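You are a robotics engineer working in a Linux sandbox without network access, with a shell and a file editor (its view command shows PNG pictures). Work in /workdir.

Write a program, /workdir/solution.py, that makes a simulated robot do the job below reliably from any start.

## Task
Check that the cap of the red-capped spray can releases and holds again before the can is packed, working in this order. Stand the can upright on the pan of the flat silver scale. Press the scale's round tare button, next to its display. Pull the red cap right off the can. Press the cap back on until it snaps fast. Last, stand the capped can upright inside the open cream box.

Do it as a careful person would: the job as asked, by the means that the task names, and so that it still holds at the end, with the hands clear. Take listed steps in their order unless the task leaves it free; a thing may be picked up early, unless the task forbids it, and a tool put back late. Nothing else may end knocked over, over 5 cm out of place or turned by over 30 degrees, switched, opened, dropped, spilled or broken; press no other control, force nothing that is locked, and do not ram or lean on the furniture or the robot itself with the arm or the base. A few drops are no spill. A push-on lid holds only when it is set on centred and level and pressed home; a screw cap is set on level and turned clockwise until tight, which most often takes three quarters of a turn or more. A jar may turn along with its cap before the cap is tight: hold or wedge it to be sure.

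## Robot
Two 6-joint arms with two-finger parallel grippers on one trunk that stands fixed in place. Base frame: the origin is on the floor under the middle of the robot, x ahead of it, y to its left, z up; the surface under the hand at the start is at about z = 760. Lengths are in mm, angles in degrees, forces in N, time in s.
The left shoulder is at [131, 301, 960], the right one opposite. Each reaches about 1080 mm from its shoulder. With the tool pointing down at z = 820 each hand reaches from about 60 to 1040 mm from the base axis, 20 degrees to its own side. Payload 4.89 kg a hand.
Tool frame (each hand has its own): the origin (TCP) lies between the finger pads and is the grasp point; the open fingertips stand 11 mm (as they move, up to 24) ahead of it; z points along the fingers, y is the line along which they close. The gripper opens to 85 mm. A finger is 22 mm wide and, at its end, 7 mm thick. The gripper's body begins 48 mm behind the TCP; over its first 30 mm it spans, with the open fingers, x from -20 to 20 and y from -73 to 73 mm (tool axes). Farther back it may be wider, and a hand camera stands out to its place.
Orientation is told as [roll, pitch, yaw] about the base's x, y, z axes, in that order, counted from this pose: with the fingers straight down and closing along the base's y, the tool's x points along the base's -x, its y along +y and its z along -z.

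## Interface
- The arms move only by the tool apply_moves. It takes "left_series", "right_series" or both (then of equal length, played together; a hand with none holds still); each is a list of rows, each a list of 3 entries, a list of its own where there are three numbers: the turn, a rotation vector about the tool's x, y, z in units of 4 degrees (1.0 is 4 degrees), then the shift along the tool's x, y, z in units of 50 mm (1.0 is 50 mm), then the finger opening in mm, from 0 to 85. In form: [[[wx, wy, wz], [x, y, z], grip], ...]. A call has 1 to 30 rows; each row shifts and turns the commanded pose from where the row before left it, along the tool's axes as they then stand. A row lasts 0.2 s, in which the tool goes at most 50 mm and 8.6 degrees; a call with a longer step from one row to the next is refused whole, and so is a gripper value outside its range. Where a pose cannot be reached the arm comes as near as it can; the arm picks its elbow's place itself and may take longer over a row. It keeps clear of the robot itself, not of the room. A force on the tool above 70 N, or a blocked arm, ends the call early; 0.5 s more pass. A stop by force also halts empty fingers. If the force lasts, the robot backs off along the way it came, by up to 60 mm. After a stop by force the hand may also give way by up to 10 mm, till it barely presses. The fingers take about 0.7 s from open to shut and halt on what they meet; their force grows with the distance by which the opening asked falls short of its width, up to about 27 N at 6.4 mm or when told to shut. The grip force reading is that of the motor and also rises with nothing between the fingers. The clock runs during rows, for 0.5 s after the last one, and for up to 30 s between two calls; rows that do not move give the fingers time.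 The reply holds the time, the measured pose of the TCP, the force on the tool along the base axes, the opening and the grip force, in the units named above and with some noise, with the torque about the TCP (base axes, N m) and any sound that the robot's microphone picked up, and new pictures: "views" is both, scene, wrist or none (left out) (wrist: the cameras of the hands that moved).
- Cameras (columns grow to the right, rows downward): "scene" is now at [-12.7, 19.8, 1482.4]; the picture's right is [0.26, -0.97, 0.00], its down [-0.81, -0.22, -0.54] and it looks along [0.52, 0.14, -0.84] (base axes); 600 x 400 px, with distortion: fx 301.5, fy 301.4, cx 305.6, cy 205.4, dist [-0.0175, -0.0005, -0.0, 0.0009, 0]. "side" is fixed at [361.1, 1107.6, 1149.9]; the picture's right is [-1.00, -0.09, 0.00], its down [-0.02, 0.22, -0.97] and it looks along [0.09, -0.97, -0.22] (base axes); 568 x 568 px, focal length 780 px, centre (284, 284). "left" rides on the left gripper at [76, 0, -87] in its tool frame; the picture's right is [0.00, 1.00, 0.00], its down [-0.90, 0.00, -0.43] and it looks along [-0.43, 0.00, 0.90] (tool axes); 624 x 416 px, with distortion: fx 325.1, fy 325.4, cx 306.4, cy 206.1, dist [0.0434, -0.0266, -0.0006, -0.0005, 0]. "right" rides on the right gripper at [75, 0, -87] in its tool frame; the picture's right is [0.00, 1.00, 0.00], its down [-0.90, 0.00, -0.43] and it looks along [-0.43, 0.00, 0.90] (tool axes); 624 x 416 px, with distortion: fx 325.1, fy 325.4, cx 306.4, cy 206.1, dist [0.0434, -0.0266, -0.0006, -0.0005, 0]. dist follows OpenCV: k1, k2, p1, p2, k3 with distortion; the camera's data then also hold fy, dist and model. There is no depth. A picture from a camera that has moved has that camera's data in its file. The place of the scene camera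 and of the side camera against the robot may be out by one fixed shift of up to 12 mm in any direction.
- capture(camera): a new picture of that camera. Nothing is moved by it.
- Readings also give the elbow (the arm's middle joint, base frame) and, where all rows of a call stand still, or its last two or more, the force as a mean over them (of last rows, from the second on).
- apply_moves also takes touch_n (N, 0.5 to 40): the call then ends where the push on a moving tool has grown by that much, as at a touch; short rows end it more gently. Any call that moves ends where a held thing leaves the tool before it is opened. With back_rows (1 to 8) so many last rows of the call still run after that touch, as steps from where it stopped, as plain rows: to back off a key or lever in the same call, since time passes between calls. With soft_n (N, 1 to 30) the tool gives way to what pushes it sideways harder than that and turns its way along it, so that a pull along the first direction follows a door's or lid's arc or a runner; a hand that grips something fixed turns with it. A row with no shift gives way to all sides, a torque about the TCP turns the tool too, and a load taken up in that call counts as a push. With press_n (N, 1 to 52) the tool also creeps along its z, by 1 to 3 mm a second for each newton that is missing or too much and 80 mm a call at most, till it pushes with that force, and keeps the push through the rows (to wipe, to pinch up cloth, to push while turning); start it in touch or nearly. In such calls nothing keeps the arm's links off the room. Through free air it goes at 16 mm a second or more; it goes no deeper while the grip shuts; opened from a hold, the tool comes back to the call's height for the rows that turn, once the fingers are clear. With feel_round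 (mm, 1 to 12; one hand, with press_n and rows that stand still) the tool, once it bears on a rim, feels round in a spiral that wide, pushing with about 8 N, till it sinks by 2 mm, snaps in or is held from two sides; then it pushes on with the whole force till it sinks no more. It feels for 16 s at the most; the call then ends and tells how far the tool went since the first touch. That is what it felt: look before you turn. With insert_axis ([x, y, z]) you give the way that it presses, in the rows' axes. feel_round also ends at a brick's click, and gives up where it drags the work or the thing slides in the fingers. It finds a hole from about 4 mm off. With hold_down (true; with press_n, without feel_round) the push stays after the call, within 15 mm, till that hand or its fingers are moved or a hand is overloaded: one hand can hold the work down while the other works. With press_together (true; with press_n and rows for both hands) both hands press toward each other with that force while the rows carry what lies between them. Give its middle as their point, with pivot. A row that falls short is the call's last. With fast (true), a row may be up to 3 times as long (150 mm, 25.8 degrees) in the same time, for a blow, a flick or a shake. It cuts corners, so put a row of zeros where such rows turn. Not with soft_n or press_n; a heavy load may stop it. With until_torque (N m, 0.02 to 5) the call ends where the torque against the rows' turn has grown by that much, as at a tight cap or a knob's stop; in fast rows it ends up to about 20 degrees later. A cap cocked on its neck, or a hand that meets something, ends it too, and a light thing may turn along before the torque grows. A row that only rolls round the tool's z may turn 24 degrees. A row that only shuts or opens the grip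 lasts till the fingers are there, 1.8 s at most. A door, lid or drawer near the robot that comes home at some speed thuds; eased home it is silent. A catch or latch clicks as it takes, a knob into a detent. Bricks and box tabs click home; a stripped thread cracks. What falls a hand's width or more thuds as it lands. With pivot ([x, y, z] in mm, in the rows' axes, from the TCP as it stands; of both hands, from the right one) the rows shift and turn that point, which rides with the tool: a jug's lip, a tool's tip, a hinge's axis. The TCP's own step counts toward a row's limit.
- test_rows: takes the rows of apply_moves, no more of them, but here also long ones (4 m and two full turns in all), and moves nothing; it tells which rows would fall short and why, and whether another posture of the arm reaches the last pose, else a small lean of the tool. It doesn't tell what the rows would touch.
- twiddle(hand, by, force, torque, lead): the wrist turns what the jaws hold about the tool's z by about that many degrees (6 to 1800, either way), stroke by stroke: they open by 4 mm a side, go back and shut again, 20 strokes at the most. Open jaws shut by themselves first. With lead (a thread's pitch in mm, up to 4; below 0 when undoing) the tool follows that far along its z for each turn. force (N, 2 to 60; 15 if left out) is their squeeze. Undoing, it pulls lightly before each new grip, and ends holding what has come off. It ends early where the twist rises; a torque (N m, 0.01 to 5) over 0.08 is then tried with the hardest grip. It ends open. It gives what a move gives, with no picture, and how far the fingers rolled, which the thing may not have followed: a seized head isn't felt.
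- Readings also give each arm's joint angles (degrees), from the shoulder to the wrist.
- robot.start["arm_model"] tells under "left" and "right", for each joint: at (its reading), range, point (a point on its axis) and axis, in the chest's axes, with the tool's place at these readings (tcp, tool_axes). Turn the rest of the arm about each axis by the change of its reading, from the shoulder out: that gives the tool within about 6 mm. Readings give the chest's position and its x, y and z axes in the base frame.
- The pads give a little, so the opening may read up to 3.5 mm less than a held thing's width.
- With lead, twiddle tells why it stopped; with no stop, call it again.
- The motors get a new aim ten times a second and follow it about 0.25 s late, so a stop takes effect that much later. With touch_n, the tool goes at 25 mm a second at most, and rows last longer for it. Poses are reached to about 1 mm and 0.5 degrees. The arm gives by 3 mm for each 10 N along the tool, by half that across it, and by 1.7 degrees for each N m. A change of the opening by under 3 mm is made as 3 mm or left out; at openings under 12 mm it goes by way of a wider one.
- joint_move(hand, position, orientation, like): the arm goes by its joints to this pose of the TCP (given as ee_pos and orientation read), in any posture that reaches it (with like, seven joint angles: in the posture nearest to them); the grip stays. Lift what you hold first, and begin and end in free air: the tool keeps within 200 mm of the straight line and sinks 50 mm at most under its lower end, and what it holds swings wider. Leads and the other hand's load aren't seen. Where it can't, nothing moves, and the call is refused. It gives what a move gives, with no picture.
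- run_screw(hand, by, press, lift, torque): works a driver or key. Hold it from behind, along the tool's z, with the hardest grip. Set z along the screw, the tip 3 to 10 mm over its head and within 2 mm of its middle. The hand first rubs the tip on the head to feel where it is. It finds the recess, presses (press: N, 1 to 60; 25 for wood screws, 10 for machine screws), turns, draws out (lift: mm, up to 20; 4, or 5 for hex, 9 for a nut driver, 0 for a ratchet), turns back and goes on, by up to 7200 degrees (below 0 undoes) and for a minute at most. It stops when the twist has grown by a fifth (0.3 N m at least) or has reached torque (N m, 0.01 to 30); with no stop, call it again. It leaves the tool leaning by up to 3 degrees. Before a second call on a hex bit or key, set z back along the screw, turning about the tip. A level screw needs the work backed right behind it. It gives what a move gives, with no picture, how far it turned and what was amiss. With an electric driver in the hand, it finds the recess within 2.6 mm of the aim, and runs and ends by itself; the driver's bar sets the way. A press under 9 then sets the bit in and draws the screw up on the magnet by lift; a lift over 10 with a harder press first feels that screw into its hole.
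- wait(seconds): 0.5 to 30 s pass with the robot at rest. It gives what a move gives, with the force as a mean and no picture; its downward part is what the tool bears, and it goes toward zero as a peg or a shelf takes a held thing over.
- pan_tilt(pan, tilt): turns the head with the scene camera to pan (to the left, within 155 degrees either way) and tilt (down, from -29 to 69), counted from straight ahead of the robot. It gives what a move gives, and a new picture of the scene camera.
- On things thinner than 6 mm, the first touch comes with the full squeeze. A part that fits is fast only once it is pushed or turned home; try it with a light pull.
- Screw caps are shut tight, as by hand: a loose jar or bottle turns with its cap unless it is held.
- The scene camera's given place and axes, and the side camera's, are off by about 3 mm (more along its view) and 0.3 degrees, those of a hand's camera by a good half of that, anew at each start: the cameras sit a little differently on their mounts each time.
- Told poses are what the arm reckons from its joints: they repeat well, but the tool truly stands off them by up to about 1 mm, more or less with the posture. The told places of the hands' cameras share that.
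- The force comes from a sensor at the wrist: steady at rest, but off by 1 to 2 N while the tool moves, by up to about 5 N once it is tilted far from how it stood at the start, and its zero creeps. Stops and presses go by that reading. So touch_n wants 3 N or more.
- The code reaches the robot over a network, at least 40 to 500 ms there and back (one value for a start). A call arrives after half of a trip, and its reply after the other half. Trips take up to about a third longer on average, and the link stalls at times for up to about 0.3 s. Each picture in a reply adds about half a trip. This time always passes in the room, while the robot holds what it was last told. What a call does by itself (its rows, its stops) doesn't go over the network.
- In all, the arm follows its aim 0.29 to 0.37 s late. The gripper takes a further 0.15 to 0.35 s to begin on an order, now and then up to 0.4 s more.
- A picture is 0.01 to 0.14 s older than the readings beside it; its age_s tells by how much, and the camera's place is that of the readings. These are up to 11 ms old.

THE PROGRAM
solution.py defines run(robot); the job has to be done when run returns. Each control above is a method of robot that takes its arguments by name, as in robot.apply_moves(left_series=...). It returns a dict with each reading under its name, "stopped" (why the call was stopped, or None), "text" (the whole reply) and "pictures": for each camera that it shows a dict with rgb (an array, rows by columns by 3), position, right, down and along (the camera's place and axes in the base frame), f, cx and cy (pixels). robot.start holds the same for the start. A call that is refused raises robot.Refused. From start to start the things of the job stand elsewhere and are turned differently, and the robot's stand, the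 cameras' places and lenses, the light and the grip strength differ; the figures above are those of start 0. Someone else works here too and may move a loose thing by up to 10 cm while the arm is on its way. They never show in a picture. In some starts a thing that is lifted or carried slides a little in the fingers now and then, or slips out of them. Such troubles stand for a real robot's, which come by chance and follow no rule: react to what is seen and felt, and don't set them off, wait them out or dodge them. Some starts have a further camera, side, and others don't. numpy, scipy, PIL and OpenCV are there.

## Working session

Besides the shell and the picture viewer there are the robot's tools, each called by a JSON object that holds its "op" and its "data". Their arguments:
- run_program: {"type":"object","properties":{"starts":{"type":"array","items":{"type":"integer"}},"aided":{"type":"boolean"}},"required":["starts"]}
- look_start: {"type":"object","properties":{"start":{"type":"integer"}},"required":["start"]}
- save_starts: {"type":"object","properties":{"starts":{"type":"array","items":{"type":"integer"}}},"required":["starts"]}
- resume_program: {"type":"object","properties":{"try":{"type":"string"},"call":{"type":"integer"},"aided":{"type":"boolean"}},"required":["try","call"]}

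Start 0 reads:
clock: 0.0
left_ee_pos: [567.1, 565.4, 1113.0]
left_orientation: [0.0, 0.1, 0.0]
left_ft_force: [0.0, 0.0, 0.0]
left_wrist_torque: [0.0, 0.0, 0.0]
left_finger_gap: 85.2
left_grasp_force: 0.0
left_joint angles: [-30.7, 2.6, 0.0, 91.6, 94.2, 90.0, -30.8]
left_elbow: [80.0, 424.0, 1385.1]
right_ee_pos: [652.4, -282.0, 1067.9]
right_orientation: [0.0, 0.1, 0.0]
right_ft_force: [0.0, 0.0, 0.0]
right_wrist_torque: [0.0, 0.0, 0.0]
right_finger_gap: 85.2
right_grasp_force: 0.1
right_joint angles: [0.4, 14.5, 0.0, 84.5, 98.9, 90.0, 0.4]
right_elbow: [166.1, -411.8, 1371.0]
chest position: [-0.2, -0.0, 959.9]
chest axes: [[1.0, 0.0, 0.0], [0.0, 1.0, 0.0], [0.0, 0.0, 1.0]]
head pan, tilt: [15.1, 57.5]
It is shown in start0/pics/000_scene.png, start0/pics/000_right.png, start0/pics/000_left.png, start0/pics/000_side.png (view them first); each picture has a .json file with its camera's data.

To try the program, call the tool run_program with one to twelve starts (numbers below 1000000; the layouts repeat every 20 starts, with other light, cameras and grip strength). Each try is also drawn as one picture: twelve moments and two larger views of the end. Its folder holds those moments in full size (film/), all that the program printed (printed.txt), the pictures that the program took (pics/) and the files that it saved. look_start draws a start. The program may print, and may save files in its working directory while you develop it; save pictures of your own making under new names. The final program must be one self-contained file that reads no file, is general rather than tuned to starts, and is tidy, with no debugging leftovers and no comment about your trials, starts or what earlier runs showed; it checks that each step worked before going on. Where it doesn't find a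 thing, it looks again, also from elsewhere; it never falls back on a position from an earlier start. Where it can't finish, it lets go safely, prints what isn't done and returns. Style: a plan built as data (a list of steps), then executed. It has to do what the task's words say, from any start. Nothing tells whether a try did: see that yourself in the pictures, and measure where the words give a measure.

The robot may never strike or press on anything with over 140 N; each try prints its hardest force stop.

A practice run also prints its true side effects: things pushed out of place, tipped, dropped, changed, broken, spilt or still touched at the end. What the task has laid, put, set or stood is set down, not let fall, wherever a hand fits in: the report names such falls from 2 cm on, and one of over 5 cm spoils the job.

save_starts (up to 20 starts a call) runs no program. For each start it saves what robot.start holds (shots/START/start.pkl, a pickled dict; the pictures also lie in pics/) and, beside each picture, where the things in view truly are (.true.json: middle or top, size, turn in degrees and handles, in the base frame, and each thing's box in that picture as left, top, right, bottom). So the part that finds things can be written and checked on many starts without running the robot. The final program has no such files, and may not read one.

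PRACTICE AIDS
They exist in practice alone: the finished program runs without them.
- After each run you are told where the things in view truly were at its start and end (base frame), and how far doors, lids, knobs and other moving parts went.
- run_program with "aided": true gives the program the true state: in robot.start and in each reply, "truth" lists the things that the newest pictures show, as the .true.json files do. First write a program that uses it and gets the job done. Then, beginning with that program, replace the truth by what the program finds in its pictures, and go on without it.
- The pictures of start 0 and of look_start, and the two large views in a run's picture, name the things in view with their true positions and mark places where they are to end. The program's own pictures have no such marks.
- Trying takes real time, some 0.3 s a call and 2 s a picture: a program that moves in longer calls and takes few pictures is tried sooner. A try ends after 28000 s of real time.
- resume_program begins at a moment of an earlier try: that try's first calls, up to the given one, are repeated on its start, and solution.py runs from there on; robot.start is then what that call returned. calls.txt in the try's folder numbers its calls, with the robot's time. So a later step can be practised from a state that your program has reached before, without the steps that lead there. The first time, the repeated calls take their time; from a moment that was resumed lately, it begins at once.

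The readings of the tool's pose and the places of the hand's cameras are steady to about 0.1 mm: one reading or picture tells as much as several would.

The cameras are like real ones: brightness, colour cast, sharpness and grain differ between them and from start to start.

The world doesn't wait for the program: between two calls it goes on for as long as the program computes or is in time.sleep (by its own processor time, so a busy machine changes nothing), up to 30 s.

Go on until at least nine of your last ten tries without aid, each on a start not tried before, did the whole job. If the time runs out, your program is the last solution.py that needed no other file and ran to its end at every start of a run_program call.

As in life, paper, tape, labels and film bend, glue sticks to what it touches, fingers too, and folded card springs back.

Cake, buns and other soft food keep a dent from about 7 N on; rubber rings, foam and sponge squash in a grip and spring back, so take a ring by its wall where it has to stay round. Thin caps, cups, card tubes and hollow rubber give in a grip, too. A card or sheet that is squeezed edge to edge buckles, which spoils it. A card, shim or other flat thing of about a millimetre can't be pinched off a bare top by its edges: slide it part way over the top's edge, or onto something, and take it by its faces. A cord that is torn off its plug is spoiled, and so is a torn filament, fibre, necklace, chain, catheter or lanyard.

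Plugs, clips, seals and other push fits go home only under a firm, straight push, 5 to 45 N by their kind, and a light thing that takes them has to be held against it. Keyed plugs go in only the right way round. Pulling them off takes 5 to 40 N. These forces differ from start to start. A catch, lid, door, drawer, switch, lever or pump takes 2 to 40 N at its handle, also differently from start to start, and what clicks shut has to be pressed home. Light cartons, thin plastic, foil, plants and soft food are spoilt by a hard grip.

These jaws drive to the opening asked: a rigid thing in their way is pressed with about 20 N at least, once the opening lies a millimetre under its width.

```bash
cd /workdir; ls -laR . | head -50; cat start0/pics/*.json; nproc; free -g; python3 -c "import cv2, scipy, numpy, sys; print(cv2.__version__, scipy.__version__, numpy.__version__, sys.version)"; pip list 2>/dev/null
```

```text
.:
total 16
drwxr-xr-x  4 agent agent 4096 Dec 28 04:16 .
drwxr-xr-x 22 root  root  4096 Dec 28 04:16 ..
drwxr-xr-x  2 agent agent 4096 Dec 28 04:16 pics
drwxr-xr-x  3 agent agent 4096 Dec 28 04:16 start0

./pics:
total 8
drwxr-xr-x 2 agent agent 4096 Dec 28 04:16 .
drwxr-xr-x 4 agent agent 4096 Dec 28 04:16 ..

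./start0:
total 12
drwxr-xr-x 3 agent agent 4096 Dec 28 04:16 .
drwxr-xr-x 4 agent agent 4096 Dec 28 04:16 ..
drwxr-xr-x 2 agent agent 4096 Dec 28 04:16 pics

./start0/pics:
total 1704
drwxr-xr-x 2 agent agent   4096 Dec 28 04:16 .
drwxr-xr-x 3 agent agent   4096 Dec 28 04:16 ..
-rw-r--r-- 1 agent agent    275 Jan  1  1970 000_left.json
-rw-r--r-- 1 agent agent 328596 Jan  1  1970 000_left.png
-rw-r--r-- 1 agent agent    275 Jan  1  1970 000_right.json
-rw-r--r-- 1 agent agent 443772 Jan  1  1970 000_right.png
-rw-r--r-- 1 agent agent    271 Jan  1  1970 000_scene.json
-rw-r--r-- 1 agent agent 381794 Jan  1  1970 000_scene.png
-rw-r--r-- 1 agent agent    194 Jan  1  1970 000_side.json
-rw-r--r-- 1 agent agent 556322 Jan  1  1970 000_side.png
{"position": [491.6, 566.4, 1199.9], "right": [-0.0001, 1.0, -0.0007], "down": [0.9036, 0.0005, 0.4284], "along": [0.4284, -0.0006, -0.9036], "f": 325.1, "cx": 306.4, "cy": 206.1, "fy": 325.4, "dist": [0.0434, -0.0266, -0.0006, -0.0005, 0], "model": "radial", "age_s": 0.034}{"position": [575.9, -281.9, 1156.3], "right": [-0.0015, 1.0, -0.0004], "down": [0.9037, 0.0015, 0.4282], "along": [0.4282, 0.0004, -0.9037], "f": 325.1, "cx": 306.4, "cy": 206.1, "fy": 325.4, "dist": [0.0434, -0.0266, -0.0006, -0.0005, 0], "model": "radial", "age_s": 0.017}{"position": [-12.7, 19.8, 1482.4], "right": [0.2599, -0.9656, 0.0], "down": [-0.8143, -0.2191, -0.5375], "along": [0.519, 0.1397, -0.8433], "f": 301.5, "cx": 305.6, "cy": 205.4, "fy": 301.4, "dist": [-0.0175, -0.0005, -0.0, 0.0009, 0], "model": "radial", "age_s": 0.027}{"position": [361.1, 1107.6, 1149.9], "right": [-0.9959, -0.09, 0.0], "down": [-0.0201, 0.222, -0.9748], "along": [0.0877, -0.9709, -0.2229], "f": 780.3, "cx": 284.0, "cy": 284.0, "age_s": 0.05}2
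               total        used        free      shared  buff/cache   available
Mem:               3           0           3           0           0           3
Swap:              0           0           0
4.12.0 1.16.1 2.3.5 3.13.15 (main, Aug  5 2026, 12:25:43) [GCC 15.3.0]
```

View /workdir/start0/pics/000_scene.png

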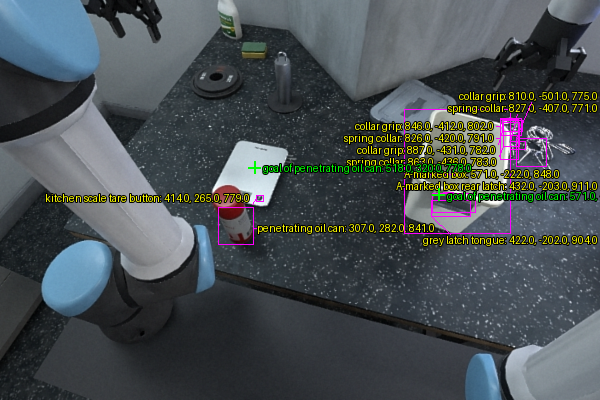

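View /workdir/start0/pics/000_right.png

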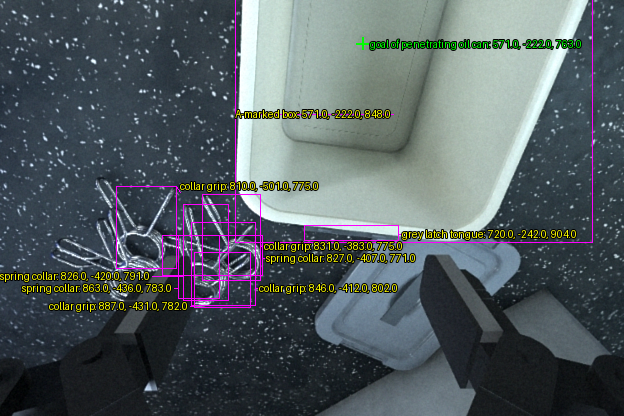

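View /workdir/start0/pics/000_left.png

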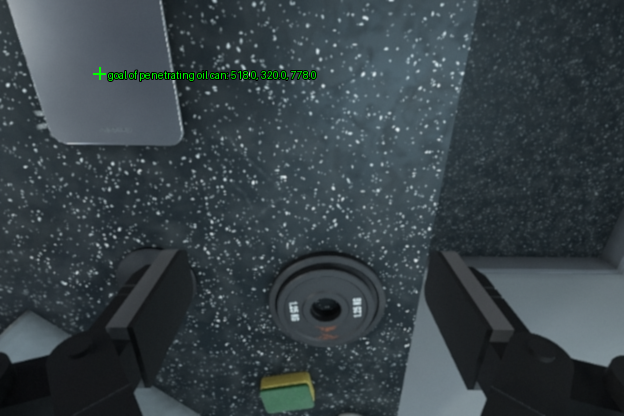

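View /workdir/start0/pics/000_side.png

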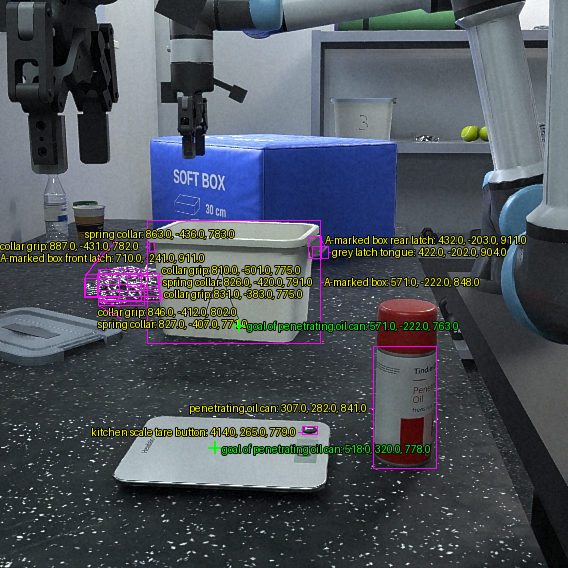

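{"op": "save_starts", "data": {"starts": [0,1,2,3,4,5,6,7,8,9,10,11,12,13,14,15,16,17,18,19]}}

```text
shots/0: start.pkl, pics/000_scene.true.json, pics/000_right.true.json, pics/000_left.true.json, pics/000_side.true.json
shots/1: start.pkl, pics/000_scene.true.json, pics/000_right.true.json, pics/000_left.true.json, pics/000_side.true.json
shots/2: start.pkl, pics/000_scene.true.json, pics/000_right.true.json, pics/000_left.true.json, pics/000_side.true.json
shots/3: start.pkl, pics/000_scene.true.json, pics/000_right.true.json, pics/000_left.true.json, pics/000_side.true.json
shots/4: start.pkl, pics/000_scene.true.json, pics/000_right.true.json, pics/000_left.true.json, pics/000_side.true.json
shots/5: start.pkl, pics/000_scene.true.json, pics/000_right.true.json, pics/000_left.true.json, pics/000_side.true.json
shots/6: start.pkl, pics/000_scene.true.json, pics/000_right.true.json, pics/000_left.true.json, pics/000_side.true.json
shots/7: start.pkl, pics/000_scene.true.json, pics/000_right.true.json, pics/000_left.true.json, pics/000_side.true.json
shots/8: start.pkl, pics/000_scene.true.json, pics/000_right.true.json, pics/000_left.true.json, pics/000_side.true.json
shots/9: start.pkl, pics/000_scene.true.json, pics/000_right.true.json, pics/000_left.true.json, pics/000_side.true.json
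shots/10: start.pkl, pics/000_scene.true.json, pics/000_right.true.json, pics/000_left.true.json, pics/000_side.true.json
shots/11: start.pkl, pics/000_scene.true.json, pics/000_right.true.json, pics/000_left.true.json, pics/000_side.true.json
shots/12: start.pkl, pics/000_scene.true.json, pics/000_right.true.json, pics/000_left.true.json, pics/000_side.true.json
shots/13: start.pkl, pics/000_scene.true.json, pics/000_right.true.json, pics/000_left.true.json, pics/000_side.true.json
shots/14: start.pkl, pics/000_scene.true.json, pics/000_right.true.json, pics/000_left.true.json, pics/000_side.true.json
shots/15: start.pkl, pics/000_scene.true.json, pics/000_right.true.json, pics/000_left.true.json, pics/000_side.true.json
shots/16: start.pkl, pics/000_scene.true.json, pics/000_right.true.json, pics/000_left.true.json, pics/000_side.true.json
shots/17: start.pkl, pics/000_scene.true.json, pics/000_right.true.json, pics/000_left.true.json, pics/000_side.true.json
shots/18: start.pkl, pics/000_scene.true.json, pics/000_right.true.json, pics/000_left.true.json, pics/000_side.true.json
shots/19: start.pkl, pics/000_scene.true.json, pics/000_right.true.json, pics/000_left.true.json, pics/000_side.true.json
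```

```bash
cd /workdir; ls shots/0 shots/0/pics; cat shots/0/pics/000_scene.true.json; echo; python3 -c "
import pickle, numpy as np
s=pickle.load(open('shots/0/start.pkl','rb'))
for k,v in s.items():
    if k=='pictures':
        for c,p in v.items(): print(c,{a:(b.shape if hasattr(b,'shape') and b.ndim==3 else b) for a,b in p.items()})
    else: print(repr(k),':',v)
"
```

```text
shots/0:
pics
start.pkl

shots/0/pics:
000_left.json
000_left.png
000_left.true.json
000_right.json
000_right.png
000_right.true.json
000_scene.json
000_scene.png
000_scene.true.json
000_side.json
000_side.png
000_side.true.json
{"time_s": 0.0, "things": [{"name": "penetrating oil can", "centre": [307.0, 282.0, 841.0], "size": [66.0, 66.0, 162.0], "yaw": -118.0, "tilt": 0, "foot_top_z": [760.0, 921.0], "box": [218, 207, 253, 244]}, {"name": "kitchen scale pan", "top": [518.0, 320.0, 778.0], "size": [146.0, 140.0], "yaw": -90.0}, {"name": "kitchen scale tare button", "centre": [414.0, 265.0, 779.0], "handles": [[414.0, 265.0, 781.0]], "moves": "slides", "axis": [0.0, 0.0, -1.0], "now": -0.0, "shut_open": [0.0, 2.0], "box": [256, 195, 263, 201]}, {"name": "A-marked box", "top": [571.0, -222.0, 763.0], "size": [217.0, 142.0], "yaw": 172.0}, {"name": "A-marked box front latch", "centre": [710.0, -241.0, 911.0], "handles": [[709.0, -241.0, 901.0]], "moves": "turns", "axis": [0.13, 0.99, 0.0], "pivot": [708.0, -241.0, 922.0], "now": 165.0, "shut_open": [0.0, 165.0]}, {"name": "grey latch tongue", "centre": [720.0, -242.0, 904.0], "moves": "turns", "axis": [0.13, 0.99, 0.0], "pivot": [714.0, -241.0, 902.0], "now": 0.0, "shut_open": [0.0, 20.0]}, {"name": "A-marked box", "centre": [571.0, -222.0, 848.0], "size": [283.0, 196.0, 177.0], "yaw": 172.0, "tilt": 0, "foot_top_z": [760.0, 937.0], "box": [404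, 109, 510, 233]}, {"name": "A-marked box rear latch", "centre": [432.0, -203.0, 911.0], "handles": [[433.0, -203.0, 901.0]], "moves": "turns", "axis": [-0.13, -0.99, 0.0], "pivot": [434.0, -203.0, 922.0], "now": 165.0, "shut_open": [0.0, 165.0], "box": [432, 193, 475, 212]}, {"name": "grey latch tongue", "centre": [422.0, -202.0, 904.0], "moves": "turns", "axis": [-0.13, -0.99, 0.0], "pivot": [428.0, -203.0, 902.0], "now": 0.0, "shut_open": [0.0, 20.0], "box": [431, 200, 470, 216]}, {"name": "collar grip", "centre": [846.0, -412.0, 802.0], "handles": [[796.0, -364.0, 784.0]], "moves": "turns", "axis": [-0.31, -0.05, 0.95], "pivot": [855.0, -421.0, 804.0], "now": -0.0, "shut_open": [0.0, 40.0], "box": [500, 118, 521, 135]}, {"name": "collar grip", "centre": [831.0, -383.0, 775.0], "handles": [[763.0, -408.0, 771.0]], "moves": "turns", "axis": [0.01, 0.0, 1.0], "pivot": [842.0, -380.0, 774.0], "now": -0.0, "shut_open": [0.0, 40.0]}, {"name": "spring collar", "centre": [826.0, -420.0, 791.0], "size": [126.0, 78.0, 23.0], "yaw": 163.0, "tilt": 18, "foot_top_z": [758.0, 825.0], "box": [500, 119, 518, 159]}, {"name": "spring collar", "centre": [827.0, -407.0, 771.0], "size": [126.0, 78.0, 23.0], "yaw": -134.0, "tilt": 0, "foot_top_z": [759.0, 783.0], "box": [510, 141, 525, 149]}, {"name": "collar grip", "centre": [887.0, -431.0, 782.0], "handles": [[841.0, -375.0, 783.0]], "moves": "turns", "axis": [0.2, 0.08, 0.98], "pivot": [893.0, -441.0, 781.0], "now": -0.0, "shut_open": [0.0, 40.0], "box": [502, 120, 522, 131]}, {"name": "collar grip", "centre": [810.0, -501.0, 775.0], "handles": [[751.0, -460.0, 771.0]], "moves": "turns", "axis": [0.0, 0.0, 1.0], "pivot": [820.0, -509.0, 774.0], "now": -0.0, "shut_open": [0.0, 40.0], "box": [516, 138, 546, 166]}, {"name": "spring collar",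 "centre": [863.0, -436.0, 783.0], "size": [126.0, 78.0, 23.0], "yaw": 154.0, "tilt": 12, "foot_top_z": [757.0, 810.0], "box": [503, 122, 519, 146]}]}
'stopped' : None
'text' : clock: 0.0
left_ee_pos: [567.1, 565.4, 1113.0]
left_orientation: [0.0, 0.1, 0.0]
left_ft_force: [0.0, 0.0, 0.0]
left_wrist_torque: [0.0, 0.0, 0.0]
left_finger_gap: 85.2
left_grasp_force: 0.0
left_joint angles: [-30.7, 2.6, 0.0, 91.6, 94.2, 90.0, -30.8]
left_elbow: [80.0, 424.0, 1385.1]
right_ee_pos: [652.4, -282.0, 1067.9]
right_orientation: [0.0, 0.1, 0.0]
right_ft_force: [0.0, 0.0, 0.0]
right_wrist_torque: [0.0, 0.0, 0.0]
right_finger_gap: 85.2
right_grasp_force: 0.1
right_joint angles: [0.4, 14.5, 0.0, 84.5, 98.9, 90.0, 0.4]
right_elbow: [166.1, -411.8, 1371.0]
chest position: [-0.2, -0.0, 959.9]
chest axes: [[1.0, 0.0, 0.0], [0.0, 1.0, 0.0], [0.0, 0.0, 1.0]]
head pan, tilt: [15.1, 57.5]
'clock' : 0.0
'left_ee_pos' : [567.1, 565.4, 1113.0]
'left_orientation' : [0.0, 0.1, 0.0]
'left_ft_force' : [0.0, 0.0, 0.0]
'left_wrist_torque' : [0.0, 0.0, 0.0]
'left_finger_gap' : 85.2
'left_grasp_force' : 0.0
'left_joint angles' : [-30.7, 2.6, 0.0, 91.6, 94.2, 90.0, -30.8]
'left_elbow' : [80.0, 424.0, 1385.1]
'right_ee_pos' : [652.4, -282.0, 1067.9]
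'right_orientation' : [0.0, 0.1, 0.0]
'right_ft_force' : [0.0, 0.0, 0.0]
'right_wrist_torque' : [0.0, 0.0, 0.0]
'right_finger_gap' : 85.2
'right_grasp_force' : 0.1
'right_joint angles' : [0.4, 14.5, 0.0, 84.5, 98.9, 90.0, 0.4]
'right_elbow' : [166.1, -411.8, 1371.0]
'chest position' : [-0.2, -0.0, 959.9]
'chest axes' : [[1.0, 0.0, 0.0], [0.0, 1.0, 0.0], [0.0, 0.0, 1.0]]
'head pan, tilt' : [15.1, 57.5]
scene {'position': array([ -12.7,   19.8, 1482.4]), 'right': array([ 0.2599, -0.9656,  0.    ]), 'down': array([-0.8143, -0.2191, -0.5375]), 'along': array([ 0.519 ,  0.1397, -0.8433]), 'f': 301.5, 'cx': 305.6, 'cy': 205.4, 'fy': 301.4, 'dist': array([-0.0175, -0.0005, -0.    ,  0.0009,  0.    ]), 'model': 'radial', 'age_s': 0.027, 'rgb': (400, 600, 3)}
right {'position': array([ 575.9, -281.9, 1156.3]), 'right': array([-1.5e-03,  1.0e+00, -4.0e-04]), 'down': array([0.9037, 0.0015, 0.4282]), 'along': array([ 4.282e-01,  4.000e-04, -9.037e-01]), 'f': 325.1, 'cx': 306.4, 'cy': 206.1, 'fy': 325.4, 'dist': array([ 0.0434, -0.0266, -0.0006, -0.0005,  0.    ]), 'model': 'radial', 'age_s': 0.017, 'rgb': (416, 624, 3)}
left {'position': array([ 491.6,  566.4, 1199.9]), 'right': array([-1.e-04,  1.e+00, -7.e-04]), 'down': array([9.036e-01, 5.000e-04, 4.284e-01]), 'along': array([ 4.284e-01, -6.000e-04, -9.036e-01]), 'f': 325.1, 'cx': 306.4, 'cy': 206.1, 'fy': 325.4, 'dist': array([ 0.0434, -0.0266, -0.0006, -0.0005,  0.    ]), 'model': 'radial', 'age_s': 0.034, 'rgb': (416, 624, 3)}
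side {'position': array([ 361.1, 1107.6, 1149.9]), 'right': array([-0.9959, -0.09  ,  0.    ]), 'down': array([-0.0201,  0.222 , -0.9748]), 'along': array([ 0.0877, -0.9709, -0.2229]), 'f': 780.3, 'cx': 284.0, 'cy': 284.0, 'age_s': 0.05, 'rgb': (568, 568, 3)}
'arm_model' : {'left': {'at': [-30.73, 2.64, 0.0, 91.63, 94.21, 90.01, -30.75], 'range': [[-170.0, 170.0], [-95.0, 112.0], [0.0, 0.0], [2.0, 164.0], [-66.0, 273.0], [-170.0, 170.0], [-175.0, 175.0]], 'point': [[60.0, 420.0, 0.0], [130.5, 301.4, 0.0], [130.5, 301.4, 0.0], [80.4, 424.0, 424.5], [416.5, 623.7, 395.3], [481.3, 514.6, 395.3], [567.2, 565.6, 295.2]], 'axis': [[0.0, 0.0, -1.0], [-0.5109, 0.8596, 0.0], [0.0, 0.0, 0.0], [-0.5109, 0.8596, 0.0], [0.5109, -0.8596, 0.0], [0.8596, 0.5109, -0.0011], [0.001, 0.0005, 1.0]], 'slides': [False, False, False, False, False, False, False], 'tcp': [567.1, 565.5, 153.2], 'tool_axes': [[-1.0, 0.0005, 0.001], [0.0005, 1.0, -0.0005], [-0.001, -0.0005, -1.0]]}, 'right': {'at': [0.4, 14.51, 0.0, 84.5, 98.93, 89.99, 0.37], 'range': [[-170.0, 170.0], [-95.0, 112.0], [0.0, 0.0], [2.0, 164.0], [-66.0, 273.0], [-170.0, 170.0], [-175.0, 175.0]], 'point': [[60.0, -420.0, 0.0], [59.0, -282.0, 0.0], [59.0, -282.0, 0.0], [166.4, -412.3, 411.4], [553.6, -409.5, 350.1], [552.7, -282.5, 350.1], [652.6, -281.8, 249.9]], 'axis': [[0.0, 0.0, 1.0], [-0.007, 1.0, 0.0], [0.0, 0.0, 0.0], [-0.007, 1.0, 0.0], [0.007, -1.0, 0.0], [-1.0, -0.007, 0.0014], [-0.0014, 0.0001, -1.0]], 'slides': [False, False, False, False, False, False, False], 'tcp': [652.4, -281.8, 107.9], 'tool_axes': [[-1.0, -0.0005, 0.0014], [-0.0005, 1.0, 0.0001], [-0.0014, 0.0001, -1.0]]}}
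```

```bash
cd /workdir; mkdir -p v; cat > mont.py <<'E'
import cv2, numpy as np
def mont(ims, cols, path, w=None, labels=None):
    out=[]
    for i,im in enumerate(ims):
        if w: im=cv2.resize(im,(w,int(im.shape[0]*w/im.shape[1])),interpolation=cv2.INTER_AREA if w<im.shape[1] else cv2.INTER_CUBIC)
        im=im.copy()
        if labels: cv2.putText(im,str(labels[i]),(4,18),0,0.6,(0,255,255),2)
        out.append(im)
    H=max(o.shape[0] for o in out); W=max(o.shape[1] for o in out)
    rows=(len(out)+cols-1)//cols
    M=np.zeros((rows*H,cols*W,3),np.uint8)
    for i,o in enumerate(out):
        M[(i//cols)*H:(i//cols)*H+o.shape[0],(i%cols)*W:(i%cols)*W+o.shape[1]]=o
    cv2.imwrite(path,M)
E
python3 -c "
from mont import *
for k in range(2):
    r=range(k*10,k*10+10)
    mont([cv2.imread(f'shots/{i}/pics/000_scene.png') for i in r],3,f'v/scene{k}.png',labels=list(r))
"
```

```text
(no output)
```

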